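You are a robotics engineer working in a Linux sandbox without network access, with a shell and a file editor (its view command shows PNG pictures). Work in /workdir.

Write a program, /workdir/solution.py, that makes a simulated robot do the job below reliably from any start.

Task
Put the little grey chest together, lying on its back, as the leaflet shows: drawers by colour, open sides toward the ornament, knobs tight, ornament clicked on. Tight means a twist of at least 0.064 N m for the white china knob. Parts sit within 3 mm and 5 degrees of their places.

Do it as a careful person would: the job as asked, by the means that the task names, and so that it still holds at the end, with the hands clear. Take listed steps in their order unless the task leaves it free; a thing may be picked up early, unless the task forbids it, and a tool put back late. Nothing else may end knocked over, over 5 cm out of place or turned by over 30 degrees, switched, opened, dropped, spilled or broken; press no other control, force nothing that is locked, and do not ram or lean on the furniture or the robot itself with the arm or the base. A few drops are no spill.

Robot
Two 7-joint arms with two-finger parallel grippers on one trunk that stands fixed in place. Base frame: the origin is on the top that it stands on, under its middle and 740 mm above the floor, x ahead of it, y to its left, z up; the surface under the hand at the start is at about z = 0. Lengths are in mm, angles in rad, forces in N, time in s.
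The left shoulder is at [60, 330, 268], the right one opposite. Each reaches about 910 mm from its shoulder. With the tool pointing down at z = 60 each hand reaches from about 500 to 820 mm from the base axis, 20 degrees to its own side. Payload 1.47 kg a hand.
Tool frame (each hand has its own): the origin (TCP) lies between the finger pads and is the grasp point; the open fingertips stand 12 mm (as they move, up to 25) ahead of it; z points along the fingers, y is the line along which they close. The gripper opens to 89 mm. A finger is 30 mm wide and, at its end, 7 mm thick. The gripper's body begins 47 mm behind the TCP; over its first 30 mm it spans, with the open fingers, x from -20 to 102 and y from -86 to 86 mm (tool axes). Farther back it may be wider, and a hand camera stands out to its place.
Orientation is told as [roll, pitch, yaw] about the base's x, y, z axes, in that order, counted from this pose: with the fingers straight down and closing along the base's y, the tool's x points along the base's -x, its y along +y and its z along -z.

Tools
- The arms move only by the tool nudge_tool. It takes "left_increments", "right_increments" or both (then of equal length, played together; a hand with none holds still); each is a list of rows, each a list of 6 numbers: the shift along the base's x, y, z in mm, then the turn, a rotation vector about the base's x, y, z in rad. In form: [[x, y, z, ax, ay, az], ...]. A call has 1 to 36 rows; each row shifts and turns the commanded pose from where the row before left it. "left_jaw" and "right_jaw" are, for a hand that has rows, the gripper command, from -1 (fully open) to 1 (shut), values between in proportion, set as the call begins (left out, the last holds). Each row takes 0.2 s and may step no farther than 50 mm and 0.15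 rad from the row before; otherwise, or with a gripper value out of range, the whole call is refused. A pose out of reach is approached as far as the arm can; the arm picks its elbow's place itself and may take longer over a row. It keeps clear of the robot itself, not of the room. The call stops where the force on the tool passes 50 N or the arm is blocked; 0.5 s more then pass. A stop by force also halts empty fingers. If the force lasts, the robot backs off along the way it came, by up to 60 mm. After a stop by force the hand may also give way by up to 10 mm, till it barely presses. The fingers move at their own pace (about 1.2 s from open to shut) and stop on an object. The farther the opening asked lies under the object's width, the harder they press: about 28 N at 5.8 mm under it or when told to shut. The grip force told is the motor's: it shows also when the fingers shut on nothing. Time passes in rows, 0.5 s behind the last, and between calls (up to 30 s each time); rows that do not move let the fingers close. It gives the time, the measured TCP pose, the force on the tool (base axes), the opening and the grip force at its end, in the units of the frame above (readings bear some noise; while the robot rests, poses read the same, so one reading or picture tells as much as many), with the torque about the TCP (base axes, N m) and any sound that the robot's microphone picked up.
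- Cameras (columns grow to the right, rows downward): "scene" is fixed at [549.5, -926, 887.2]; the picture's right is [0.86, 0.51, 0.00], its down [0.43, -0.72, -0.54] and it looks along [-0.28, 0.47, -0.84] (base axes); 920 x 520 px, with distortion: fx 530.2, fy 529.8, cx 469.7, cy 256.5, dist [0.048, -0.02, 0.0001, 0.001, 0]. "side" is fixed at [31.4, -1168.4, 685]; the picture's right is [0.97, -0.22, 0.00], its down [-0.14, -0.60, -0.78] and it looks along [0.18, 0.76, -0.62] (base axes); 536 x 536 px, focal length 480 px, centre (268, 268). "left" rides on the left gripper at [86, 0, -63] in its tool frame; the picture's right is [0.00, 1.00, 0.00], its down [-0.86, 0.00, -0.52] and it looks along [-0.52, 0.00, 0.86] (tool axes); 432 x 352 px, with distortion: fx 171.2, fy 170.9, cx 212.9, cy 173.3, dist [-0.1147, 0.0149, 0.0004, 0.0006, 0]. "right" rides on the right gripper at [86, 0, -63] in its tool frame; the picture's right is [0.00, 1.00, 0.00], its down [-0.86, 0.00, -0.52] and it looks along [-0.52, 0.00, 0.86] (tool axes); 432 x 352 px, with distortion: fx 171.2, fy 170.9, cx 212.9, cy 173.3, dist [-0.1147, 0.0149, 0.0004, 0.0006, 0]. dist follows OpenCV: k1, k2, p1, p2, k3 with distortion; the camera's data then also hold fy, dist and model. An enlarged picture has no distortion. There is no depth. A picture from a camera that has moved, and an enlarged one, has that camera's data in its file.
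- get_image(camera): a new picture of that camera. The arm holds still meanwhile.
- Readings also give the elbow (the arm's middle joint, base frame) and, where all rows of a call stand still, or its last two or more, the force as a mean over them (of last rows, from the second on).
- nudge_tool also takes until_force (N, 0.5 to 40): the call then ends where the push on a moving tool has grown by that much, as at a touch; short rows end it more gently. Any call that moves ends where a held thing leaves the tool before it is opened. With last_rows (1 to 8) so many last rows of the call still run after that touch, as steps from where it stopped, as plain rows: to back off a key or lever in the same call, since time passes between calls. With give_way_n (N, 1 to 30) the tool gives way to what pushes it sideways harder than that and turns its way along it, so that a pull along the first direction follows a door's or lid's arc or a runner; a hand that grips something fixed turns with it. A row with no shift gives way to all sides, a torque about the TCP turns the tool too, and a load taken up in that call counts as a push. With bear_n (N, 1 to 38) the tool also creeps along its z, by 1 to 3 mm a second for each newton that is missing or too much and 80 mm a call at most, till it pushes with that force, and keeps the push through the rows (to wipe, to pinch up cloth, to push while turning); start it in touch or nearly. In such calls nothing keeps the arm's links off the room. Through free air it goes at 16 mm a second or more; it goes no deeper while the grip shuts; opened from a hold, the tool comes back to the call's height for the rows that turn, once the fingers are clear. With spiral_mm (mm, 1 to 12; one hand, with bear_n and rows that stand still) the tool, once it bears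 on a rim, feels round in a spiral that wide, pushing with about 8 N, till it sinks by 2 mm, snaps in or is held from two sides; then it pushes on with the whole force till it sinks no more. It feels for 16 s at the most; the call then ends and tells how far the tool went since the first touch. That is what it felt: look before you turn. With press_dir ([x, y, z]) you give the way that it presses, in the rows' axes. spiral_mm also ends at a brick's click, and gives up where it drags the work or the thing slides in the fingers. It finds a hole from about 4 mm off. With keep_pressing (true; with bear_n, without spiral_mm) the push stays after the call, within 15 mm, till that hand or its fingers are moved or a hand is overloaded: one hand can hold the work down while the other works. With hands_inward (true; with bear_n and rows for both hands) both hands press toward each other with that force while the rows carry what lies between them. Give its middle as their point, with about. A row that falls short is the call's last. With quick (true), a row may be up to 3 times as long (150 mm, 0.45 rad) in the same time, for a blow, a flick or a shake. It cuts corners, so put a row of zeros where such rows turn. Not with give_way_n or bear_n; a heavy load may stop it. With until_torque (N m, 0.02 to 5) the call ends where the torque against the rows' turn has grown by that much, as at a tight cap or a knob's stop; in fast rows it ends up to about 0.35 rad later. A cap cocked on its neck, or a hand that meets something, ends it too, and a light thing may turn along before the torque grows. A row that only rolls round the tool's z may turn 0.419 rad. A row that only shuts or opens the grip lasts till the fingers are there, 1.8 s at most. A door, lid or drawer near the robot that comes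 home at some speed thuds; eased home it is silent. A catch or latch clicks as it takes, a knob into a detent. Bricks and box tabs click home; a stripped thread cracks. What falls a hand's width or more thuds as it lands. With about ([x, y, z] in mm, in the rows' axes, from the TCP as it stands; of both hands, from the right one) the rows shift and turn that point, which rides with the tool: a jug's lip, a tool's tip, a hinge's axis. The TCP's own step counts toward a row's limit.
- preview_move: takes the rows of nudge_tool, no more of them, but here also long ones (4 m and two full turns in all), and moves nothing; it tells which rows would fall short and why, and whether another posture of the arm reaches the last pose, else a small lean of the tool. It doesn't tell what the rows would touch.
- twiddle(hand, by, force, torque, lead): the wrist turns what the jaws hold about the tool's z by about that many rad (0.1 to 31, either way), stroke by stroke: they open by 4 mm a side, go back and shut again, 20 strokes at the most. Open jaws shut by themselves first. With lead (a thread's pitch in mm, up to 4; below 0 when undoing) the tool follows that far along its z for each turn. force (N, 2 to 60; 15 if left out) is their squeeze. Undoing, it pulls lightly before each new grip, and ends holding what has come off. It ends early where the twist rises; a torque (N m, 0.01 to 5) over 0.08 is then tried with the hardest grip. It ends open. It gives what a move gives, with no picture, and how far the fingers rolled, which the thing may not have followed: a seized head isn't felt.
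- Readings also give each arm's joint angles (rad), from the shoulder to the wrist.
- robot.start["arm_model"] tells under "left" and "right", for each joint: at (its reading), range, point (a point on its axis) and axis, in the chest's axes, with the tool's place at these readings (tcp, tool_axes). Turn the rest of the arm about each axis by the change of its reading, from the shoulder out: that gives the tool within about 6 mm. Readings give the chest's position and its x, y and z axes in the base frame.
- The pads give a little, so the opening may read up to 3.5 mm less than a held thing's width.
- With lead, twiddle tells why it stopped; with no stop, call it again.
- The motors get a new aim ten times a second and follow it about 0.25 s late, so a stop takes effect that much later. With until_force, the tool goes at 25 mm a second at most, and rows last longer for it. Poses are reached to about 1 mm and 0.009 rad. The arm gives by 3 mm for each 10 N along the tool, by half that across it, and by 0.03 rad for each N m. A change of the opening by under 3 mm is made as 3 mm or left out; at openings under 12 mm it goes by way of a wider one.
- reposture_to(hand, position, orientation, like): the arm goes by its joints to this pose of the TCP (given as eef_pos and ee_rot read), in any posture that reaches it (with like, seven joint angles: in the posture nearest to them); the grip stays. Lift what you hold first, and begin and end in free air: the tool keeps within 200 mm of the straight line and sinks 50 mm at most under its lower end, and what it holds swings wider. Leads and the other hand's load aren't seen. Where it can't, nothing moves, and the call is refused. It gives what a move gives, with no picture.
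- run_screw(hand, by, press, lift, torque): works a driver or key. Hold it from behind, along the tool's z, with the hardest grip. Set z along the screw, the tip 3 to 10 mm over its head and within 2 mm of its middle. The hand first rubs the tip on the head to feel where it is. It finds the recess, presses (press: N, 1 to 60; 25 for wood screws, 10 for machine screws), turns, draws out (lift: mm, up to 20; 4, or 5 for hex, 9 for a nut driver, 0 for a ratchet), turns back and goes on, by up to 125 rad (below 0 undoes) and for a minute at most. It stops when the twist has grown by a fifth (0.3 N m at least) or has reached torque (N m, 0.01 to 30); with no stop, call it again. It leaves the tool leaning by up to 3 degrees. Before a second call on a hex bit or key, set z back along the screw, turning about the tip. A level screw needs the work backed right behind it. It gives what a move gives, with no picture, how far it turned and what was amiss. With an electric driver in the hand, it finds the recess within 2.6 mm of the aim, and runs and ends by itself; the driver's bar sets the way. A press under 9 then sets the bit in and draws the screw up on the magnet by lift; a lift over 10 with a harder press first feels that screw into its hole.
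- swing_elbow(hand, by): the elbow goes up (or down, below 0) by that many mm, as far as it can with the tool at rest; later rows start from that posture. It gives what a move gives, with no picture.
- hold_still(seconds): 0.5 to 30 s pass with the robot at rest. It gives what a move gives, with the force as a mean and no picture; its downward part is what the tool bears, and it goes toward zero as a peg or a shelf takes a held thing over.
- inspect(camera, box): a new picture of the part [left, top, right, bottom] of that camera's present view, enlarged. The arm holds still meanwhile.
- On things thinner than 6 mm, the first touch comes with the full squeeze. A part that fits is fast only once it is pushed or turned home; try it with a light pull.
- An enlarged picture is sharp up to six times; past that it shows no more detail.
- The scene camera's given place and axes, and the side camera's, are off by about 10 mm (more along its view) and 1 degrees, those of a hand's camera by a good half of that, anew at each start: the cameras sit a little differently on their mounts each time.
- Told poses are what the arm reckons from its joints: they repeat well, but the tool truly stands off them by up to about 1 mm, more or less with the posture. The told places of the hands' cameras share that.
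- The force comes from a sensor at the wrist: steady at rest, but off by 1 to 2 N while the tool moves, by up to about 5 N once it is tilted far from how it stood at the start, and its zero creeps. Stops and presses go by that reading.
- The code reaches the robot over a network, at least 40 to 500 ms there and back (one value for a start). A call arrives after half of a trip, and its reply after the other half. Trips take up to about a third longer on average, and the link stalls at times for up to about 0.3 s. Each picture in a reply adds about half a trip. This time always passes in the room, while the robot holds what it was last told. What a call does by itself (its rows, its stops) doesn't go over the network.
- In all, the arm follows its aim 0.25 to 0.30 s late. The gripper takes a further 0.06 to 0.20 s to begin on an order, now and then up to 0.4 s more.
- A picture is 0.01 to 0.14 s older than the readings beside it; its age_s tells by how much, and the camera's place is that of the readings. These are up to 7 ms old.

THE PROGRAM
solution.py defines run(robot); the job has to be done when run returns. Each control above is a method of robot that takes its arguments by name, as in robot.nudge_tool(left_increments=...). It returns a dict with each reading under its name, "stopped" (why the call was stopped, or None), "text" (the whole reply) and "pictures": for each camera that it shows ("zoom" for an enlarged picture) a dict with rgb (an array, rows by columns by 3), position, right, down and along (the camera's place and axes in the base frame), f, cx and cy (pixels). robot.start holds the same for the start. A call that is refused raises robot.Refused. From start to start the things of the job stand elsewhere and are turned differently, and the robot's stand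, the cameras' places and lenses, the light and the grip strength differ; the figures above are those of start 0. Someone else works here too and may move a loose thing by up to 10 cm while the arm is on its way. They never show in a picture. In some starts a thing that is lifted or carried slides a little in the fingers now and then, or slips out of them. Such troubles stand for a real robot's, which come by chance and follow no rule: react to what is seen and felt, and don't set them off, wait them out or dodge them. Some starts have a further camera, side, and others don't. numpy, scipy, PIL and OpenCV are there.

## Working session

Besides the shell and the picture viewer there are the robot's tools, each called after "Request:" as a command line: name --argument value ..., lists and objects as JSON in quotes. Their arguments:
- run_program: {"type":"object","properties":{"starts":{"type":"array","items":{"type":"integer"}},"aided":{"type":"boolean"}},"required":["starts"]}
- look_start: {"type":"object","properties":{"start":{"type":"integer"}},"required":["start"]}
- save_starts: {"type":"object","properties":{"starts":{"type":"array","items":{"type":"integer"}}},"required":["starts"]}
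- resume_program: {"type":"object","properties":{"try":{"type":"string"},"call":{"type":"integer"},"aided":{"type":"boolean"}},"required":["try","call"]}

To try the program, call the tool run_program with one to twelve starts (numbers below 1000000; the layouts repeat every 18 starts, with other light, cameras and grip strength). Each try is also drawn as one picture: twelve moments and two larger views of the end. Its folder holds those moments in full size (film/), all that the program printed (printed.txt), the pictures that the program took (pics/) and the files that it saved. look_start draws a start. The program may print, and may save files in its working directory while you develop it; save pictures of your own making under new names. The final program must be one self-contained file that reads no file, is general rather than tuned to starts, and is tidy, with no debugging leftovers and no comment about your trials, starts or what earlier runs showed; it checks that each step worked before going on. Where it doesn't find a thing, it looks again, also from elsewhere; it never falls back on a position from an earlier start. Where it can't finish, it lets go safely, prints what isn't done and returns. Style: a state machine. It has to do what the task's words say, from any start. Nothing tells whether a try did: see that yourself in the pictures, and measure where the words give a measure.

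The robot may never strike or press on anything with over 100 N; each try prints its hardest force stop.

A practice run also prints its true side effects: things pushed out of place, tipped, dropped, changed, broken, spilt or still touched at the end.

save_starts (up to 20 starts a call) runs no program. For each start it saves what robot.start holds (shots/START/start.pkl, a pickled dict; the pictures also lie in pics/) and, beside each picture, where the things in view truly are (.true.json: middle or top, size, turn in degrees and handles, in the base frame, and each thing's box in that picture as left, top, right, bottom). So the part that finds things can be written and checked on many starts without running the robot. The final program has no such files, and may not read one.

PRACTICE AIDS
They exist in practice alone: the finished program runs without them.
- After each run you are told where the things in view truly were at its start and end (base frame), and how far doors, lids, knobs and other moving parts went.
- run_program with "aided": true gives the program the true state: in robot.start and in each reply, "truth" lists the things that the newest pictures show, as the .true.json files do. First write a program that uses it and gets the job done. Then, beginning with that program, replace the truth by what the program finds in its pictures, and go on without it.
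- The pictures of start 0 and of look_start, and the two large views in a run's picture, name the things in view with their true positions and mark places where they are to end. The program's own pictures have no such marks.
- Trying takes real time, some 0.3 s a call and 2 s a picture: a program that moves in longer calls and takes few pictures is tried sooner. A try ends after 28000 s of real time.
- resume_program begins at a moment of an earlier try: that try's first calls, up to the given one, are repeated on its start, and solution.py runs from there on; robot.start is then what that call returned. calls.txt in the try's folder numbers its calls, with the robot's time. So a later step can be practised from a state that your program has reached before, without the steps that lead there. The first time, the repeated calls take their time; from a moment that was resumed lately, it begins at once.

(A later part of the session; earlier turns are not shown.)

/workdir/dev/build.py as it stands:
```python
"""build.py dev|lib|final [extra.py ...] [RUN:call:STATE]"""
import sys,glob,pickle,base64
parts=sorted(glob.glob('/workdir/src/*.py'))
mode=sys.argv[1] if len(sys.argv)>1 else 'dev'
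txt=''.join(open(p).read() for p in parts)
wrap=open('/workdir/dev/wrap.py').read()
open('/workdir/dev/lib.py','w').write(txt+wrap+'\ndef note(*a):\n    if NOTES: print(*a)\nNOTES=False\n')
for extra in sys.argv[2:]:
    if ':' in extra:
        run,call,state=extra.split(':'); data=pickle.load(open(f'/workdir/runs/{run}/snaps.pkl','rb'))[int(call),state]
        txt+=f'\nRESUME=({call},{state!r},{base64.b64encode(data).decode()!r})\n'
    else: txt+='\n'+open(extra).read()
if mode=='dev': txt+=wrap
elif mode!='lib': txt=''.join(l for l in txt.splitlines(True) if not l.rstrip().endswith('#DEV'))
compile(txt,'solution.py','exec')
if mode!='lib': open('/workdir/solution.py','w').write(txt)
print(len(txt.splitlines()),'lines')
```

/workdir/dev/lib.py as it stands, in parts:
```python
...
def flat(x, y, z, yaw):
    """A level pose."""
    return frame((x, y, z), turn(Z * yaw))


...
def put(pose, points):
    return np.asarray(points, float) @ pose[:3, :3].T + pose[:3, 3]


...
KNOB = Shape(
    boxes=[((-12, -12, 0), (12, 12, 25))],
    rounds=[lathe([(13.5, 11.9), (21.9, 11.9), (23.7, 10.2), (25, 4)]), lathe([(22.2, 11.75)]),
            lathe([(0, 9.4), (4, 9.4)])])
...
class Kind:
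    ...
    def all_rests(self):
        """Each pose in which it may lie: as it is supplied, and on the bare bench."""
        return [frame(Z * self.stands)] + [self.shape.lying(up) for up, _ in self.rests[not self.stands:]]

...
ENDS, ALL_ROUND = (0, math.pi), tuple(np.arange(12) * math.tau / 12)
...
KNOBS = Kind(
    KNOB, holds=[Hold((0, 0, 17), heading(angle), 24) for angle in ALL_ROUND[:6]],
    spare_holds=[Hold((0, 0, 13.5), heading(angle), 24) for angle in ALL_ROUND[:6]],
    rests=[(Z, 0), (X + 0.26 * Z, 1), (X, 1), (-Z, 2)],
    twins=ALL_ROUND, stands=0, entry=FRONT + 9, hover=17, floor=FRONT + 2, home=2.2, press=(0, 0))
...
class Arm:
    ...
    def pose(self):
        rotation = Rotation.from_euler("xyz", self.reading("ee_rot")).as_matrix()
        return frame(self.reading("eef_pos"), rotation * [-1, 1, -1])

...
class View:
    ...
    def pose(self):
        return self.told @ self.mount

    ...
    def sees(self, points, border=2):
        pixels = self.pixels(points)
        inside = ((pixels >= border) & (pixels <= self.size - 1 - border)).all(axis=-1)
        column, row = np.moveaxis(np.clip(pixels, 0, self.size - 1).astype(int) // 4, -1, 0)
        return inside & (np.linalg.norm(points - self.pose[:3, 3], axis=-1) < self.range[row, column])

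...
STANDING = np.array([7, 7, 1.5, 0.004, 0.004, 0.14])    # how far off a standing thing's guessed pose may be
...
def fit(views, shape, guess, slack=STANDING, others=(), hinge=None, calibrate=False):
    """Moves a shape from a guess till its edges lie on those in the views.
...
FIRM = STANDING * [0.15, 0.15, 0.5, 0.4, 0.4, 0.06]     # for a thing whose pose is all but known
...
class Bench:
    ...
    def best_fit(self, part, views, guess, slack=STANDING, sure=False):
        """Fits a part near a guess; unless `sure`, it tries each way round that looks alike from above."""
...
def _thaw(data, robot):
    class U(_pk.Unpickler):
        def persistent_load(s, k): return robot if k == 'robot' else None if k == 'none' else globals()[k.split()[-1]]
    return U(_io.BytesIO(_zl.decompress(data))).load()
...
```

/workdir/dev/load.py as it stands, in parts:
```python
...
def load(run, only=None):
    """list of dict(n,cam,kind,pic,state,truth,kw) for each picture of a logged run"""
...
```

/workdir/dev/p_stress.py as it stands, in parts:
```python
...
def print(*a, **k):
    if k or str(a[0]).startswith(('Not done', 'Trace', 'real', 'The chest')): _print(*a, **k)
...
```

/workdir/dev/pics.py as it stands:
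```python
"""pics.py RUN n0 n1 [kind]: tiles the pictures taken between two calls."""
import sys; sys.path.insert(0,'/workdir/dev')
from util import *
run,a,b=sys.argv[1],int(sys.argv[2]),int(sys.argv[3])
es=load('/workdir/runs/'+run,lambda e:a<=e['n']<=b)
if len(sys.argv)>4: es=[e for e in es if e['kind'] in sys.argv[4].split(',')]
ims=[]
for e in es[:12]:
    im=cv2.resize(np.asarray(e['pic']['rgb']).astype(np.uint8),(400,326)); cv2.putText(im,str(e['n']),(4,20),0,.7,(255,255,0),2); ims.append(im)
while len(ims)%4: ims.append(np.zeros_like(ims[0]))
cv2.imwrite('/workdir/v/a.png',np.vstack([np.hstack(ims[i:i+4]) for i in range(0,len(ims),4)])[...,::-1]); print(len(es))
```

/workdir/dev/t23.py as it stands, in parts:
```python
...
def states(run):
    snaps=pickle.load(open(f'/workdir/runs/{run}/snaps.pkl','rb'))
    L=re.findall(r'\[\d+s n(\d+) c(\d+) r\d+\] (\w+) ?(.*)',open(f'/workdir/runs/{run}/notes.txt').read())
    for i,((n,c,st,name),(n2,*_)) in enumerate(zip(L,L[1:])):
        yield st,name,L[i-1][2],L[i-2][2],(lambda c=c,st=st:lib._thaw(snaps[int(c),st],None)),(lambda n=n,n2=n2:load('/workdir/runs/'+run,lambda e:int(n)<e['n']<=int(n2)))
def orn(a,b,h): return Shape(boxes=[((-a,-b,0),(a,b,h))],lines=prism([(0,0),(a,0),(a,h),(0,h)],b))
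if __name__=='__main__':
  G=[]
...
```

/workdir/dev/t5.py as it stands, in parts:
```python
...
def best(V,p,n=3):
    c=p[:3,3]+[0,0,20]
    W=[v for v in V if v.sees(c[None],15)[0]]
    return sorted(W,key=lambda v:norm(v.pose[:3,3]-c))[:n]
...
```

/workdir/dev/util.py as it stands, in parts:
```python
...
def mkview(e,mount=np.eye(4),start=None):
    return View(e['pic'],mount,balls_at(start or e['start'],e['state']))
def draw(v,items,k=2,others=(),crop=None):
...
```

```bash
cd /workdir; grep -h "hangs" runs/028_*/notes.txt; echo; grep -n -A75 "PICK teal drawer's knob" runs/028_start9/notes.txt | head -40 | cut -c1-190; echo -----; grep -n -A14 "PICK green drawer$" runs/028_start7/notes.txt | head -40 | cut -c1-190
```

```text
   hangs 0.3 0.84
   hangs 0.4 0.8
   hangs 0.24 0.88
   hangs 0.42 0.84
   hangs 0.54 0.91
   hangs 0.47 0.86
   hangs 0.58 0.81
   hangs 0.49 0.84
   hangs 0.38 0.87

344:[1399s n674 c670 r1406] PICK teal drawer's knob
345-   errand left [ 1.51 -0.14  0.    2.16  0.    1.12  1.01] 11 28 False [ 79. -98.   0.]
346-   seen 0.86 30 [ 0.227  0.801  0.     0.     0.    -0.009]
347-   close 0.92 170 [-0.831  0.105 -0.089  0.001  0.     0.011]
348-   grip 0.0 [0.64 0.   0.37] [-0.8  0.2  0.4]
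349-!!! PICK: the fingers closed to 0 mm, not on the teal drawer's knob
350-[1419s n687 c683 r1421] RECOVER teal drawer's knob
351-[1419s n687 c683 r1421] FIND_PART teal drawer's knob
352-   find teal drawer's knob [(0.41, 0.0, 0, [0.0, 0.0, 1.0])]
353-   knob [(0.0, 0, [0.0, 0.0, 1.0]), (0.0, 0, [1.0, 0.0, 0.3]), (0.0, 0, [1.0, 0.0, 0.3]), (0.0, 0, [1.0, 0.0, 0.3])]
354-   examined False 6 4 [310. -73.  12.] False False
355-   find teal drawer's knob [(0.79, 0.7, 51, [0.0, 0.0, -1.0]), (0.68, 0.81, 52, [0.0, 0.0, 1.0]), (0.43, 0.65, 50, [1.0, 0.0, 0.0]), (0.42, 0.75, 50, [1.0, 0.0, 0.3])]
356-   knob [(0.39, -23, [1.0, 0.0, 0.3]), (0.39, -24, [1.0, 0.0, 0.0]), (0.38, -26, [1.0, 0.0, 0.0]), (0.38, -27, [1.0, 0.0, 0.0])]
357-   examined False 5 3 [ -7. -86.  12.] False False
358-   find teal drawer's knob [(0.47, 0.64, 32, [1.0, 0.0, 0.0]), (0.43, 0.41, 26, [1.0, 0.0, 0.3]), (0.42, 0.64, 26, [0.0, 0.0, -1.0]), (0.4, 0.66, 24, [0.0, 0.0, 1.0])]
359-   knob [(0.28, -61, [1.0, 0.0, 0.0]), (0.28, -63, [1.0, 0.0, 0.3]), (0.28, -64, [1.0, 0.0, 0.3]), (0.27, -64, [1.0, 0.0, 0.0])]
360-   examined False 4 3 [-47. -56.  12.] False False
361-!!! FIND_PART: the left arm finds no way across
362-[1541s n753 c749 r1545] RECOVER teal drawer's knob
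363:[1541s n753 c749 r1545] PICK teal drawer's knob
364-[1541s n753 c749 r1545] FIND_PART teal drawer's knob
365-!!! FIND_PART: the left arm finds no way across
366-[1541s n753 c749 r1560] RECOVER teal drawer's knob
367:[1541s n753 c749 r1560] PICK teal drawer's knob
368-[1541s n753 c749 r1560] FIND_PART teal drawer's knob
369-!!! FIND_PART: the left arm finds no way across
370-[1541s n753 c749 r1574] RECOVER teal drawer's knob
371:[1541s n753 c749 r1574] PICK teal drawer's knob
372-[1541s n753 c749 r1574] FIND_PART teal drawer's knob
373-!!! FIND_PART: the left arm finds no way across
374-[1541s n753 c749 r1602] RECOVER teal drawer's knob
375:[1541s n753 c749 r1602] PICK teal drawer's knob
376-[1541s n753 c749 r1602] FIND_PART teal drawer's knob
377-!!! FIND_PART: the left arm finds no way across
378-[1541s n753 c749 r1624] RECOVER teal drawer's knob
379:[1541s n753 c749 r1624] PICK teal drawer's knob
380-[1541s n753 c749 r1624] FIND_PART teal drawer's knob
381-!!! FIND_PART: the left arm finds no way across
382-[1541s n753 c749 r1645] RECOVER teal drawer's knob
383:[1541s n753 c749 r1645] PICK teal drawer's knob
-----
77:[274s n148 c148 r298] PICK green drawer
78-   errand left [-0.34 -0.54 -0.    2.51  0.    1.18  0.99] 25 28 False [357. 436.   0.]
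79-   seen 0.89 78 [-0.225  0.225  0.     0.     0.    -0.   ]
80-   close 0.92 381 [ 0.275 -0.564  0.352 -0.001 -0.001  0.002]
81-!!! PICK: the left hand fell short: stopped in row 9 (left hand): the force on the tool changed by as much as was asked; the commanded pose now lies on the row's line, as far along as the
82-[300s n163 c163 r318] RECOVER green drawer
83:[300s n163 c163 r318] PICK green drawer
84-   errand left [-0.34 -0.54 -0.    2.51  0.    1.18 -2.15] 10 28 False [357. 435.   0.]
85-   seen 0.3 55 [7.142 8.696 0.    0.    0.    1.492]
86-   find green drawer [(0.76, 0.95, 75, [0.0, 0.0, 1.0])]
87-   close 0.96 339 [-0.667  0.573  0.284  0.003  0.001  0.003]
88-!!! PICK: the green drawer lies otherwise than it did
89-[313s n172 c172 r329] RECOVER green drawer
90:[313s n172 c172 r329] PICK green drawer
91-   errand left [-0.47 -0.79  0.    2.65  0.    1.28  0.86] 28 28 False [289. 445.   0.]
92-   seen 0.88 78 [ 0.759 -0.562  0.     0.     0.    -0.002]
93-   close 0.96 382 [ 0.281 -0.551 -0.044 -0.001 -0.001  0.003]
94-   grip 56.2 [ 0.19 -0.46  0.34] [-0.2  0.4  0.2]
95-[335s n185 c185 r346] CARRY green drawer
96-   chest 0.94 208 [-0.628  0.525  0.13  -0.     0.     0.   ]
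97-[337s n188 c188 r349] AIM green drawer
98-   held 0 [0.94 0.95 0.95 0.58 0.51] 132 [ 1.352 -0.549 -0.375  0.     0.001 -0.001] [ 1.747 -0.567 -0.738  0.     0.002 -0.001]
99-   held 0 [0.94 0.94 0.94 0.61 0.53] 431 [-0.092  0.202 -0.452  0.     0.003 -0.003] [-0.012  0.204 -0.494  0.     0.003 -0.002]
100-   chest 0.94 489 [ 0.016 -0.727  0.707 -0.001  0.     0.001]
101-[341s n192 c192 r355] INSERT green drawer
102-   aimed [-0.  -0.3  2.9  0.5 -1.6  0.1] [-0.5  0.4 -0.5] [-0.07 -0.08  0.  ]
103-   first True [ 0.2  0.1 -4.1  0.5 -1.6  2.1] [-0.3  0.4 -0.4] [ 0.01 -0.01  0.  ] False
104-   down [ -0.3   0.1 -51.1   0.5   0.4   2.1] [-0.6  0.4 -0.6] [ 0.01 -0.05 -0.01] False
```

```bash
cd /workdir && awk '/PICK teal drawer.s knob/{p=1} p' runs/028_start3/notes.txt | grep -v "anyhow\|   held\|   chest\|   aimed\|   first\|   down" | head -60 | cut -c1-200
```

```text
[1320s n643 c641 r1274] PICK teal drawer's knob
   errand right [ 1.43 -0.13  0.    2.15  0.    1.12  0.39] 28 28 False [112. 137.   0.]
   seen 0.81 31 [ 0.354  0.141  0.     0.     0.    -0.01 ]
   close 0.9 171 [ 0.014 -0.791 -0.072  0.    -0.    -0.001]
   grip 23.9 [-0.24 -0.93 -0.43] [-0.4 -0.6  0.9]
   DROP teal drawer's knob 105
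!!! PICK: the teal drawer's knob left the fingers
[1358s n662 c660 r1298] RECOVER teal drawer's knob
[1358s n662 c660 r1298] FIND_PART teal drawer's knob
   find teal drawer's knob [(0.79, 0.83, 51, [0.0, 0.0, -1.0]), (0.62, 0.59, 49, [0.0, 0.0, 1.0]), (0.52, 0.52, 52, [1.0, 0.0, 0.3]), (0.5, 0.6, 51, [1.0, 0.0, 0.0])]
   knob [(0.67, 123, [0.0, 0.0, -1.0]), (0.54, 51, [0.0, 0.0, 1.0]), (0.53, 38, [1.0, 0.0, 0.0]), (0.53, 37, [1.0, 0.0, 0.0])]
   examined True 6 4 [193.  36.  12.] [193.1  36.1  12.5] [ 0.  0. -1.]
[1396s n686 c684 r1337] PICK teal drawer's knob
   errand left [ 1.15 -0.52 -0.    2.49  0.    1.17 -0.44] 28 28 True [193.  36.  25.]
   seen 0.66 30 [-0.067  4.396  0.     0.    -0.    -0.003]
   close 0.83 197 [-0.446  0.963  0.721 -0.001 -0.    -0.003]
   grip 23.6 [-0.39  0.24  0.67] [ 0.4 -0.1  1.2]
[1446s n698 c696 r1407] SET_ASIDE teal drawer's knob
   aside [0.53 0.   0.  ] [0.5 0.  1.6] [250. -10.  25.]
[1460s n705 c703 r1422] PICK teal drawer's knob
   errand left [ 1.73 -0.97 -0.47  2.84 -0.9   0.91 -2.1 ] 11 -3 True [250. -10.  25.]
   seen 0.68 28 [ 1.651 -1.918  0.     0.     0.    -0.005]
   find teal drawer's knob [(0.8, 0.72, 28, [0.0, 0.0, -1.0])]
   close 0.88 175 [-1.663  2.01   0.743  0.     0.001  0.027]
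   grip 23.6 [-0.02  0.23 -0.94] [0.7 0.  1.1]
[1498s n719 c717 r1466] SET_ASIDE teal drawer's knob
   refused 3 [ 1.71 -0.97 -0.45  2.84 -0.89  0.9  -2.1 ] [ 0.72 -0.14  0.26  2.33 -1.77 -0.12 -0.47]
   refused 2 [ 1.18 -0.55 -0.07  2.59 -1.31  0.38 -1.3 ] [ 0.72 -0.14  0.26  2.33 -1.77 -0.12 -0.47]
   refused 3 [ 0.74 -0.13  0.24  2.33 -1.8  -0.12 -0.44] [ 0.22  0.28  0.62  2.07 -2.21 -0.63  0.34]
   aside [ 0.48 -0.92 -0.77] [ 0.3 -0.3  1.7] [229. -61.  12.]
[1521s n734 c729 r1489] PICK teal drawer's knob
   errand right [ 1.53 -0.71  0.01  2.65  2.65 -0.84  1.02] 15 5 True [229. -61.  12.]
!!! PICK: the right arm cannot go down from this posture
[1547s n747 c742 r1506] RECOVER teal drawer's knob
[1547s n747 c742 r1506] PICK teal drawer's knob
   errand left [ 1.97  0.26 -0.51  1.75 -0.3   1.53 -0.83] 5 10 True [229. -61.  12.]
   seen 0.59 31 [-1.948 -0.192  0.    -0.     0.    -0.047]
   find teal drawer's knob [(0.46, 0.56, 26, [1.0, 0.0, 0.0])]
!!! PICK: the teal drawer's knob is not where it was
[1571s n759 c754 r1522] RECOVER teal drawer's knob
[1571s n759 c754 r1522] FIND_PART teal drawer's knob
   find teal drawer's knob [(0.64, 0.55, 51, [0.0, 0.0, -1.0]), (0.48, 0.55, 47, [0.0, 0.0, 1.0]), (0.48, 0.58, 51, [1.0, 0.0, 0.0]), (0.47, 0.51, 51, [1.0, 0.0, 0.3])]
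   knob [(0.65, 97, [1.0, 0.0, 0.3]), (0.64, 93, [1.0, 0.0, 0.3]), (0.49, 17, [1.0, 0.0, 0.0]), (0.48, 13, [1.0, 0.0, 0.0])]
   examined True 6 4 [224. -66.  12.] [222.9 -66.5  12.2] [0.97 0.   0.25]
   rack [0.969] [-0.53 -0.12  0.28  0.    0.    0.  ]
[1610s n782 c777 r1562] PICK teal drawer's knob
   errand left [-2.48 -1.57 -0.98  1.65 -1.6   2.71 -0.13] 7 26 True [232. -58.   9.]
   seen 0.64 27 [ 1.363  2.192  0.    -0.    -0.    -0.016]
   close 0.79 189 [ 0.153  1.508 -0.442 -0.     0.    -0.035]
!!! PICK: the left hand fell short: stopped in row 9 (left hand): the arm was blocked (forearm on something outside); the commanded pose is now the measured one
[1641s n795 c790 r1585] RECOVER teal drawer's knob
[1641s n795 c790 r1585] PICK teal drawer's knob
[1641s n795 c790 r1586] DRAG teal drawer's knob
   drag left [225. -63.  65.] [ 27. -29.   0.]
[1677s n810 c805 r1607] FIND_PART teal drawer's knob
   find teal drawer's knob [(0.68, 0.56, 52, [0.0, 0.0, -1.0]), (0.56, 0.59, 50, [1.0, 0.0, 0.0]), (0.54, 0.57, 47, [0.0, 0.0, 1.0]), (0.5, 0.61, 51, [1.0, 0.0, 0.3])]
   knob [(0.66, 102, [1.0, 0.0, 0.3]), (0.66, 99, [1.0, 0.0, 0.3]), (0.56, 52, [1.0, 0.0, 0.0]), (0.45, 2, [1.0, 0.0, 0.0])]
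   examined True 6 4 [237. -81.  12.] [237.1 -81.7  12.2] [0.97 0.   0.25]
   rack [0.948] [ 0.28  0.09  0.11 -0.    0.   -0.  ]
[1711s n832 c827 r1638] PICK teal drawer's knob
```

```bash
cd /workdir && python dev/pics.py 028_start9 712 738; python - <<'EOF'
import json
for l in open('/workdir/runs/028_start9/log.jsonl'):
    d=json.loads(l)
    if 705<=d['n']<=760:
        r=d['reply']; print(d['n'],d['name'],d['kw'].get('hand',d['kw'].get('camera','')),r.get('left_eef_pos',''),r.get('left_joint angles',''),r.get('right_eef_pos',''),r.get('refused','')[:150])
EOF
```

```text
14
705 reposture_to left [-273.4, 703.4, 330.0] [-2.187, 0.077, -0.119, 1.658, 0.01, 1.41, -0.007] [-272.7, -702.5, 329.8] 
706 reposture_to right [-272.4, 703.0, 329.7] [-2.187, 0.072, -0.119, 1.663, 0.01, 1.407, -0.007] [362.8, -612.5, 346.5] 
707 reposture_to right [-272.4, 703.0, 329.7] [-2.187, 0.072, -0.119, 1.663, 0.01, 1.407, -0.007] [289.8, -92.8, 339.9] 
708 reposture_to right [-272.4, 703.0, 329.7] [-2.185, 0.072, -0.119, 1.663, 0.01, 1.407, -0.007] [327.8, -54.6, 147.2] 
709 get_image right    
710 inspect right    
711 reposture_to right [-272.3, 703.0, 329.7] [-2.185, 0.072, -0.119, 1.665, 0.01, 1.407, -0.007] [293.4, -54.5, 147.4] 
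712 get_image right    
713 inspect right    
714 reposture_to right [-272.3, 703.0, 329.7] [-2.185, 0.072, -0.119, 1.665, 0.01, 1.407, -0.007] [290.5, -88.0, 147.1] 
715 get_image right    
716 inspect right    
717 reposture_to right [-272.3, 703.0, 329.7] [-2.185, 0.072, -0.119, 1.663, 0.01, 1.407, -0.007] [328.9, -89.2, 147.5] 
718 get_image right    
719 inspect right    
720 reposture_to right [-272.3, 703.0, 329.7] [-2.185, 0.072, -0.119, 1.665, 0.01, 1.407, -0.007] [381.0, -90.5, 330.3] 
721 get_image right    
722 reposture_to right [-272.2, 703.0, 329.7] [-2.185, 0.072, -0.119, 1.665, 0.01, 1.407, -0.007] [364.6, -662.1, 334.7] 
723 reposture_to right [-272.5, 702.9, 329.6] [-2.185, 0.072, -0.12, 1.665, 0.01, 1.407, -0.007] [-272.2, -703.2, 330.3] 
724 reposture_to left [-159.3, 575.8, 339.6] [-2.234, -0.506, -0.051, 2.194, -0.023, 1.454, 0.024] [-272.3, -703.3, 330.2] 
725 reposture_to left [305.9, 599.3, 337.1] [-0.799, -0.389, -0.023, 2.112, -0.014, 1.415, 0.333] [-272.2, -703.3, 330.2] 
726 reposture_to left [379.9, 90.4, 330.3] [0.618, -0.269, 0.023, 2.026, 0.003, 1.384, 0.641] [-272.2, -703.2, 330.2] 
727 get_image left    
728 nudge_tool  [379.9, 90.4, 330.2] [0.618, -0.269, 0.023, 2.026, 0.003, 1.382, 0.641] [-272.2, -703.3, 330.2] 
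729 reposture_to left [51.0, 115.5, 168.2] [1.569, -0.941, 0.044, 2.929, 0.037, 1.154, 1.346] [-272.2, -703.2, 330.2] 
730 get_image left    
731 inspect left    
732 reposture_to left [23.0, 76.2, 168.1] [1.682, -0.716, 0.035, 2.822, 0.024, 1.038, 2.967] [-272.2, -703.3, 330.2] 
733 get_image left    
734 inspect left    
735 reposture_to left [-65.8, 195.1, 159.9] [1.946, -0.766, -0.098, 2.885, 0.328, 1.347, 0.454] [-272.2, -703.3, 330.2] 
736 reposture_to left [1.6, 123.9, 167.8] [1.836, -0.941, 0.01, 2.929, 0.01, 1.154, -1.395] [-272.2, -703.3, 330.2] 
737 get_image left    
738 inspect left    
739 nudge_tool  [1.5, 124.0, 167.7] [1.836, -0.939, 0.01, 2.929, 0.01, 1.154, -1.393] [-272.2, -703.3, 330.2] 
740 reposture_to left [102.2, 107.7, 475.0] [0.634, -1.025, -0.061, 2.286, -2.419, -1.183, 2.187] [-272.2, -703.2, 330.2] 
741 reposture_to left [106.2, 84.3, 340.2] [0.754, -1.168, -0.115, 2.772, -2.377, -0.855, 1.99] [-272.3, -703.3, 330.2] 
742 reposture_to left [212.4, -81.7, 420.7] [1.517, -0.766, -0.447, 2.653, -1.124, 0.042, 1.562] [-272.3, -703.2, 330.2] 
743 reposture_to left [32.8, -10.1, 162.0] [2.292, -0.358, -0.773, 2.51, 0.044, 1.002, 1.196] [-272.2, -703.3, 330.2] 
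744 get_image left    
745 inspect left    
746 reposture_to left [-2.6, 87.7, 340.2] [1.723, -0.784, 0.059, 2.363, 0.047, 1.562, 2.923] [-272.2, -703.3, 330.2] 
747 reposture_to left [0.5, 102.1, 167.8] [1.819, -0.819, 0.007, 2.876, 0.007, 1.089, 2.978] [-272.2, -703.2, 330.2] 
748 get_image left    
749 inspect left    
750 reposture_to left [-123.8, 206.7, 163.5] [2.239, -0.33, 0.77, 2.583, -0.288, 1.438, 0.656] [-272.2, -703.3, 330.2] 
751 reposture_to left [-92.1, 23.9, 161.3] [1.335, -0.379, 0.826, 2.512, -0.01, 0.995, -1.227] [-272.2, -703.3, 330.2] 
752 get_image left    
753 inspect left    
754 nudge_tool  [-92.2, 24.1, 161.7] [1.337, -0.379, 0.824, 2.512, -0.009, 0.997, -1.227] [-272.2, -703.3, 330.2] 
755 nudge_tool  [-91.5, 24.4, 179.6] [1.353, -0.415, 0.796, 2.485, 0.009, 1.051, -1.257] [-272.2, -703.3, 330.2] 
756 reposture_to left [-171.7, 225.2, 204.2] [1.566, -0.806, 0.901, 2.484, 0.525, 1.587, -1.597] [-272.4, -703.0, 330.2] 
757 reposture_to left [-135.1, 253.9, 178.4] [1.628, -0.808, 0.592, 2.745, 0.695, 1.625, -1.936] [-272.2, -703.3, 330.2] 
758 reposture_to left [114.3, 103.7, 571.8] [1.133, -0.585, -0.478, 1.937, 0.96, 2.087, -1.038] [-272.3, -703.3, 330.2] 
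759 reposture_to left [382.5, 514.2, 429.1] [-0.559, -0.255, -0.262, 1.798, 0.476, 1.749, -0.517] [-272.1, -703.3, 330.2] 
760 reposture_to left [-272.6, 703.7, 330.3] [-2.171, 0.073, -0.133, 1.662, 0.01, 1.407, -0.009] [-272.1, -703.4, 330.1] 
```

View /workdir/v/a.png

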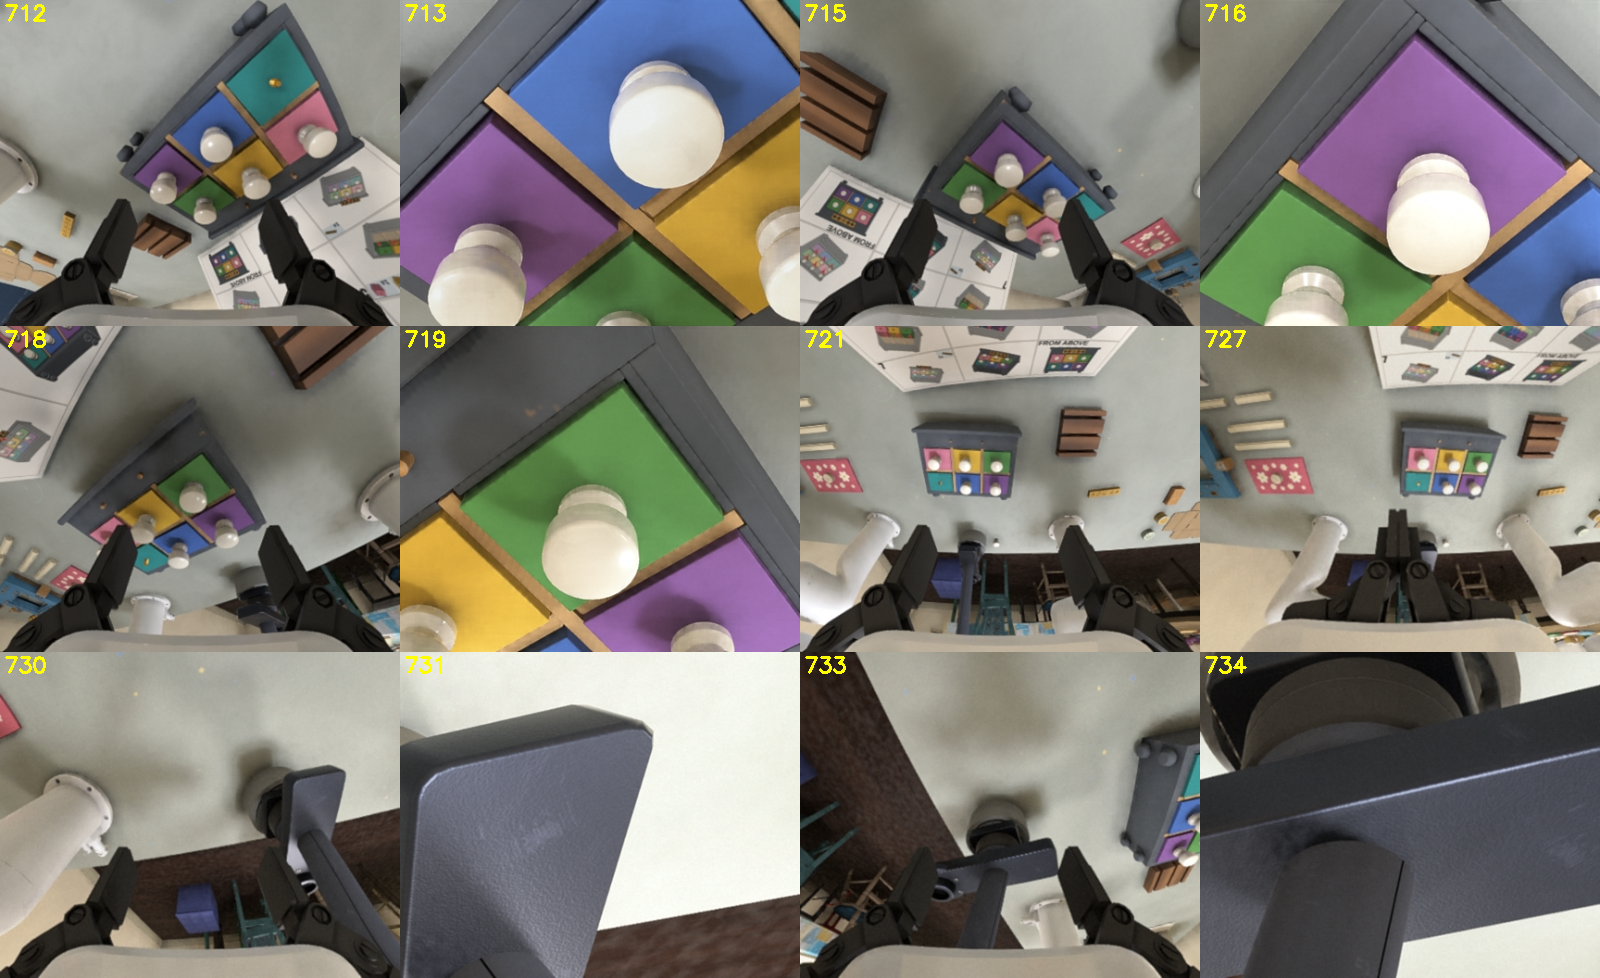

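```bash
cd /workdir && awk '/DROP teal drawer.s knob/{p=1} p' runs/028_start5/notes.txt | grep "examined\|   knob\|!!!\|errand" | head -44 | cut -c1-170; echo ----; awk '/DROP yellow drawer.s knob/{p=1} p' runs/028_start6/notes.txt | grep "examined\|   knob\|!!!\|errand\|DROP" | head -50 | cut -c1-170
```

```text
!!! PICK: the teal drawer's knob left the fingers
   knob [(0.37, -40, [1.0, 0.0, 0.0]), (0.36, -48, [1.0, 0.0, 0.0]), (0.36, -49, [1.0, 0.0, 0.3]), (0.36, -50, [1.0, 0.0, 0.3])]
   examined False 6 4 [112. -24.  12.] False False
   knob [(0.33, -54, [1.0, 0.0, 0.0]), (0.33, -55, [1.0, 0.0, 0.3]), (0.33, -60, [1.0, 0.0, 0.3]), (0.31, -68, [1.0, 0.0, 0.0])]
   examined False 5 4 [ -41. -334.   12.] False False
   knob [(0.44, -4, [1.0, 0.0, 0.0]), (0.44, -5, [0.0, 0.0, -1.0]), (0.44, -5, [1.0, 0.0, 0.3]), (0.43, -7, [1.0, 0.0, 0.0])]
   examined False 4 3 [-22. 329.  12.] False False
   knob [(0.35, -64, [1.0, 0.0, 0.3]), (0.35, -67, [1.0, 0.0, 0.3]), (0.34, -75, [1.0, 0.0, 0.0]), (0.32, -85, [1.0, 0.0, 0.0])]
   examined False 12 4 [521.  35.  12.] False False
   knob [(0.38, -41, [1.0, 0.0, 0.3]), (0.38, -45, [1.0, 0.0, 0.3]), (0.37, -50, [1.0, 0.0, 0.0]), (0.36, -55, [1.0, 0.0, 0.0])]
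   examined False 11 4 [516. 172.  12.] False False
!!! FIND_PART: the teal drawer's knob is not in sight
   knob [(0.51, 37, [0.0, 0.0, -1.0]), (0.41, -26, [0.0, 0.0, 1.0]), (0.39, -29, [1.0, 0.0, 0.0]), (0.39, -29, [1.0, 0.0, 0.0])]
   examined False 6 4 [105. -22.  12.] False False
   knob [(0.24, -100, [1.0, 0.0, 0.0]), (0.23, -107, [1.0, 0.0, 0.0]), (0.22, -111, [1.0, 0.0, 0.3]), (0.23, -113, [1.0, 0.0, 0.0])]
   examined False 5 4 [ -52. -326.   12.] False False
   knob [(0.27, -66, [1.0, 0.0, 0.3]), (0.26, -76, [1.0, 0.0, 0.0]), (0.24, -76, [1.0, 0.0, 0.3]), (0.25, -77, [1.0, 0.0, 0.0])]
   examined False 5 3 [-48.  70.  12.] False False
   knob [(0.41, -17, [1.0, 0.0, 0.3]), (0.41, -18, [1.0, 0.0, 0.0]), (0.41, -18, [1.0, 0.0, 0.3]), (0.4, -21, [1.0, 0.0, 0.3])]
   examined False 5 3 [-31. 330.  12.] False False
   knob [(0.37, -48, [1.0, 0.0, 0.0]), (0.36, -58, [1.0, 0.0, 0.3]), (0.35, -61, [1.0, 0.0, 0.0]), (0.35, -65, [1.0, 0.0, 0.3])]
   examined False 12 4 [518.  21.  12.] False False
   knob [(0.42, -18, [1.0, 0.0, 0.3]), (0.37, -46, [1.0, 0.0, 0.3]), (0.36, -58, [1.0, 0.0, 0.0]), (0.35, -59, [1.0, 0.0, 0.0])]
   examined False 11 4 [515. 174.  12.] False False
!!! FIND_PART: the teal drawer's knob is not in sight
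   knob [(0.48, 20, [0.0, 0.0, -1.0]), (0.38, -35, [1.0, 0.0, 0.0]), (0.39, -40, [0.0, 0.0, 1.0]), (0.37, -43, [1.0, 0.0, 0.0])]
   examined False 6 4 [107. -19.  12.] False False
   knob [(0.28, -79, [1.0, 0.0, 0.3]), (0.26, -84, [1.0, 0.0, 0.3]), (0.26, -84, [1.0, 0.0, 0.0]), (0.25, -86, [1.0, 0.0, 0.3])]
   examined False 5 4 [ -45. -325.   12.] False False
   knob [(0.35, -35, [1.0, 0.0, 0.3]), (0.34, -41, [1.0, 0.0, 0.3]), (0.35, -41, [0.0, 0.0, 1.0]), (0.34, -42, [1.0, 0.0, 0.0])]
   examined False 5 3 [-36. 338.  12.] False False
   knob [(0.43, -11, [1.0, 0.0, 0.3]), (0.38, -41, [1.0, 0.0, 0.3]), (0.38, -42, [1.0, 0.0, 0.0]), (0.38, -45, [1.0, 0.0, 0.0])]
   examined False 11 4 [516. 174.  12.] False False
   knob [(0.35, -61, [1.0, 0.0, 0.0]), (0.35, -62, [1.0, 0.0, 0.3]), (0.35, -64, [1.0, 0.0, 0.0]), (0.35, -65, [1.0, 0.0, 0.3])]
   examined False 12 4 [524.  32.  12.] False False
!!! FIND_PART: the teal drawer's knob is not in sight
   knob [(0.5, 30, [0.0, 0.0, -1.0]), (0.41, -20, [1.0, 0.0, 0.0]), (0.42, -20, [0.0, 0.0, 1.0]), (0.39, -33, [1.0, 0.0, 0.0])]
   examined False 6 4 [104. -21.  12.] False False
   knob [(0.19, -128, [1.0, 0.0, 0.0]), (0.21, -128, [1.0, 0.0, 0.3]), (0.19, -128, [1.0, 0.0, 0.3]), (0.18, -131, [1.0, 0.0, 0.3])]
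   examined False 5 4 [ -54. -309.   12.] False False
   knob [(0.38, -45, [1.0, 0.0, 0.3]), (0.36, -59, [1.0, 0.0, 0.0]), (0.35, -62, [1.0, 0.0, 0.3]), (0.35, -65, [1.0, 0.0, 0.0])]
   examined False 12 4 [518.  23.  12.] False False
   knob [(0.45, 1, [0.0, 0.0, -1.0]), (0.44, -5, [1.0, 0.0, 0.3]), (0.43, -7, [1.0, 0.0, 0.3]), (0.43, -8, [1.0, 0.0, 0.0])]
   examined False 4 3 [-26. 333.  12.] False False
----
   DROP yellow drawer's knob 119
!!! PICK: the yellow drawer's knob left the fingers
   knob [(0.51, 28, [1.0, 0.0, 0.3]), (0.51, 27, [1.0, 0.0, 0.3]), (0.47, 11, [1.0, 0.0, 0.0]), (0.47, 8, [1.0, 0.0, 0.0])]
   examined False 6 4 [ 301. -535.   12.] False False
   knob [(0.72, 144, [0.0, 0.0, 1.0]), (0.61, 50, [1.0, 0.0, 0.0]), (0.57, 39, [1.0, 0.0, 0.0]), (0.55, 35, [1.0, 0.0, 0.0])]
   examined False 6 4 [ 396. -566.   12.] False False
   knob [(0.62, 95, [0.0, 0.0, 1.0]), (0.57, 42, [1.0, 0.0, 0.0]), (0.57, 40, [1.0, 0.0, 0.3]), (0.57, 40, [1.0, 0.0, 0.0])]
   examined False 6 4 [ 121. -463.   12.] False False
   knob [(0.66, 114, [0.0, 0.0, 1.0]), (0.6, 47, [1.0, 0.0, 0.0]), (0.56, 41, [0.0, 0.0, -1.0]), (0.57, 36, [1.0, 0.0, 0.0])]
   examined False 6 4 [ 209. -568.   12.] False False
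   knob [(0.68, 140, [0.0, 0.0, 1.0]), (0.59, 61, [0.0, 0.0, -1.0]), (0.57, 44, [1.0, 0.0, 0.0]), (0.56, 44, [1.0, 0.0, 0.0])]
   examined False 9 4 [ 167. -641.   12.] False False
!!! FIND_PART: the yellow drawer's knob is not in sight
   knob [(0.49, 19, [1.0, 0.0, 0.0]), (0.46, 4, [1.0, 0.0, 0.0]), (0.46, 3, [1.0, 0.0, 0.3]), (0.45, 0, [1.0, 0.0, 0.3])]
   examined False 6 4 [ 294. -534.   12.] False False
   knob [(0.66, 108, [0.0, 0.0, 1.0]), (0.58, 37, [1.0, 0.0, 0.0]), (0.53, 30, [0.0, 0.0, -1.0]), (0.55, 30, [1.0, 0.0, 0.0])]
   examined False 6 4 [ 396. -566.   12.] False False
   knob [(0.68, 121, [0.0, 0.0, 1.0]), (0.58, 35, [1.0, 0.0, 0.0]), (0.56, 34, [1.0, 0.0, 0.0]), (0.53, 30, [0.0, 0.0, -1.0])]
   examined False 6 4 [ 209. -568.   12.] False False
   knob [(0.63, 99, [0.0, 0.0, 1.0]), (0.57, 43, [1.0, 0.0, 0.0]), (0.58, 43, [1.0, 0.0, 0.3]), (0.55, 35, [1.0, 0.0, 0.0])]
   examined False 6 4 [ 120. -464.   12.] False False
   knob [(0.69, 143, [0.0, 0.0, 1.0]), (0.6, 56, [1.0, 0.0, 0.0]), (0.62, 55, [1.0, 0.0, 0.0]), (0.55, 45, [0.0, 0.0, -1.0])]
   examined False 7 4 [ 167. -642.   12.] False False
!!! FIND_PART: the yellow drawer's knob is not in sight
   knob [(0.48, 14, [0.0, 0.0, 1.0]), (0.48, 13, [1.0, 0.0, 0.0]), (0.47, 9, [1.0, 0.0, 0.3]), (0.47, 9, [1.0, 0.0, 0.3])]
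   examined False 6 4 [ 300. -534.   12.] False False
   knob [(0.67, 116, [0.0, 0.0, 1.0]), (0.57, 47, [0.0, 0.0, -1.0]), (0.59, 45, [1.0, 0.0, 0.0]), (0.57, 40, [1.0, 0.0, 0.0])]
   examined False 6 4 [ 396. -566.   12.] False False
   knob [(0.66, 113, [0.0, 0.0, 1.0]), (0.57, 38, [1.0, 0.0, 0.0]), (0.52, 30, [0.0, 0.0, -1.0]), (0.54, 28, [1.0, 0.0, 0.0])]
   examined False 6 4 [ 208. -568.   12.] False False
   knob [(0.67, 123, [0.0, 0.0, 1.0]), (0.6, 50, [1.0, 0.0, 0.0]), (0.59, 50, [0.0, 0.0, -1.0]), (0.59, 44, [1.0, 0.0, 0.3])]
   examined False 6 4 [ 120. -464.   12.] False False
   knob [(0.69, 147, [0.0, 0.0, 1.0]), (0.58, 47, [1.0, 0.0, 0.0]), (0.58, 46, [1.0, 0.0, 0.0]), (0.56, 46, [1.0, 0.0, 0.0])]
   examined False 9 4 [ 167. -642.   12.] False False
!!! FIND_PART: the yellow drawer's knob is not in sight
   knob [(0.54, 41, [1.0, 0.0, 0.3]), (0.48, 17, [0.0, 0.0, -1.0]), (0.48, 12, [1.0, 0.0, 0.0]), (0.47, 12, [1.0, 0.0, 0.3])]
   examined True 6 4 [ 301. -535.   12.] [ 308.  -530.8   12.2] [0.97 0.   0.25]
!!! PICK: no hand has room to take the yellow drawer's knob
   knob [(0.62, 81, [1.0, 0.0, 0.3]), (0.56, 49, [1.0, 0.0, 0.3]), (0.5, 23, [1.0, 0.0, 0.0]), (0.48, 16, [1.0, 0.0, 0.0])]
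   examined True 6 4 [ 311. -540.   12.] [ 310.3 -537.9   12.2] [0.97 0.   0.25]
   errand right [-0.43 -1.06 -0.95  2.74  0.    1.04 -1.4 ] 9 28 True [ 322. -534.    9.]
   errand right [ 1.02 -0.58  0.    2.53  0.    1.19 -2.91] 28 28 False [220. -70.   0.]
   errand right [-0.61 -0.2   0.    2.22  0.    1.12  0.46] 28 28 False [ 397. -566.    0.]
   errand right [-1.01 -0.68  0.    2.6   0.    1.23  0.61] 28 2 False [ 209. -568.    0.]
   DROP purple drawer's knob 149
!!! PICK: the purple drawer's knob left the fingers
   knob [(0.63, 99, [0.0, 0.0, 1.0]), (0.59, 49, [0.0, 0.0, -1.0]), (0.56, 36, [1.0, 0.0, 0.3]), (0.53, 32, [1.0, 0.0, 0.0])]
   examined False 6 4 [ 120. -463.   12.] False False
   knob [(0.71, 145, [0.0, 0.0, 1.0]), (0.58, 43, [1.0, 0.0, 0.0]), (0.56, 37, [1.0, 0.0, 0.0]), (0.54, 35, [0.0, 0.0, -1.0])]
   examined False 6 4 [ 167. -641.   12.] False False
```

```bash
cd /workdir && python dev/build.py lib && cd dev && cat > t56.py <<'EOF'
from t23 import *
import sys
def cases(run):
    """each examine: (bench, part, wide, close, place, found)"""
    snaps=pickle.load(open(f'/workdir/runs/{run}/snaps.pkl','rb')); txt=open(f'/workdir/runs/{run}/notes.txt').read()
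    L=list(re.finditer(r'\[\d+s n(\d+) c(\d+) r\d+\] (\w+) ?(.*)',txt))
    for a,b in zip(L,L[1:]):
        if a[3]=='FIND_PART' and 'knob' in a[4]:
            J=lib._thaw(snaps[int(a[2]),a[3]],None); es=load('/workdir/runs/'+run,lambda e:int(a[1])<e['n']<=int(b[1]))
            mounts={x.name:x.mount for x in J['arms']}
            ex=re.findall(r'examined (\w+) (\d+) (\d+) \[(.*?)\]',txt[a.end():b.start()])
            zi=[i for i,e in enumerate(es) if e['kind']=='zoom']; k=0
            stations=[i for i in range(len(es)) if i not in zi and i+1 not in zi and es[i]['state'][es[i]['cam']+'_eef_pos'][2]>300]
            for f,nw,nc,pl in ex:
                mine=zi[k:k+int(nc)]; k+=int(nc); place=np.array(pl.split(),float)
                if not mine: continue
                V=lambda i:mkview(es[i],mounts[es[i]['cam']])
                wide=[V(i) for i in stations if i<mine[0]]+[V(i-1) for i in mine if i-1 not in zi]
                yield J['bench'],J['part'],[v for v in wide if v.sees(place[None])[0]],[V(i) for i in mine],place,f
if __name__=='__main__':
    run,idx=sys.argv[1],[int(x) for x in sys.argv[2].split(',')]; ims=[]
    for i,(b,part,wide,close,place,f) in enumerate(cases(run)):
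        if i in idx:
            part.pose=None; kind=KNOBS
            guesses=[flat(*place[:2],0,yaw)@rest for rest in kind.all_rests() for yaw in ALL_ROUND[:1 if abs(rest[2,2])>0.99 else 6]]
            fits=[b.best_fit(part,wide+close,pose,STANDING*[0.6,0.6,1,1,1,1.5]) for pose in guesses]; best=max(fits,key=lambda o:o.evidence)
            print(i,place,f,best.support,put(best.pose,KNOB.middle),best.pose[2,:3],[round(fit([v],KNOB,best.pose,FIRM*.1).support,2) for v in wide+close],[round(fit([v],KNOB,best.pose,FIRM).support,2) for v in wide+close])
            ims+=[cv2.resize(draw(v,[(KNOB,best.pose)],crop=True),(390,318)) for v in close[:4]]
        if i>=max(idx): break
    while len(ims)%4: ims.append(ims[0]*0)
    cv2.imwrite('/workdir/v/a.png',np.vstack([np.hstack(ims[i:i+4]) for i in range(0,len(ims),4)])[...,::-1])
EOF
python t56.py 028_start5 0,1,6; cp ../v/a.png ../v/b.png; python t56.py 028_start6 0,1
```

```text
2199 lines
0 [ 193. -143.   12.] True 0.6509461479822176 [ 193.34 -142.2    11.9 ] [1. 0. 0.] [0.76, 0.7, 0.63, 0.86, 0.72, 0.86, 0.57, 0.53, 0.62, 0.55] [0.85, 0.73, 0.66, 0.86, 0.63, 0.87, 0.64, 0.84, 0.74, 0.72]
1 [ 189. -226.   12.] True 0.6544842893478532 [ 189.61 -225.19   12.5 ] [0. 0. 1.] [0.61, 0.76, 0.88, 0.75, 0.93, 0.79, 0.42, 0.37, 0.92, 0.4] [0.74, 0.77, 0.92, 0.85, 1.0, 0.79, 0.91, 0.95, 0.91, 0.95]
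6 [516. 172.  12.] False 0.38881783144831705 [520.17 174.13  12.24] [0.97 0.   0.25] [0.22, 0.34, 0.38, 0.45, 0.52, 0.47, 0.39, 0.47, 0.41, 0.47, 0.45, 0.33, 0.23, 0.3, 0.31] [0.27, 0.42, 0.35, 0.5, 0.49, 0.44, 0.34, 0.5, 0.47, 0.5, 0.44, 0.31, 0.27, 0.37, 0.3]
0 [ 301. -535.   12.] False 0.505548591818844 [ 307.8  -530.25   12.24] [0.97 0.   0.25] [0.51, 0.56, 0.59, 0.51, 0.44, 0.39, 0.41, 0.42, 0.44, 0.52] [0.55, 0.59, 0.53, 0.64, 0.63, 0.59, 0.47, 0.44, 0.56, 0.56]
1 [ 396. -566.   12.] False 0.7059131361973304 [ 396.34 -565.67   12.5 ] [0. 0. 1.] [0.75, 0.71, 0.82, 0.89, 0.85, 0.81, 0.92, 0.59, 0.52, 0.91] [0.79, 0.71, 0.82, 0.85, 0.81, 0.81, 0.96, 0.92, 0.95, 0.85]
```

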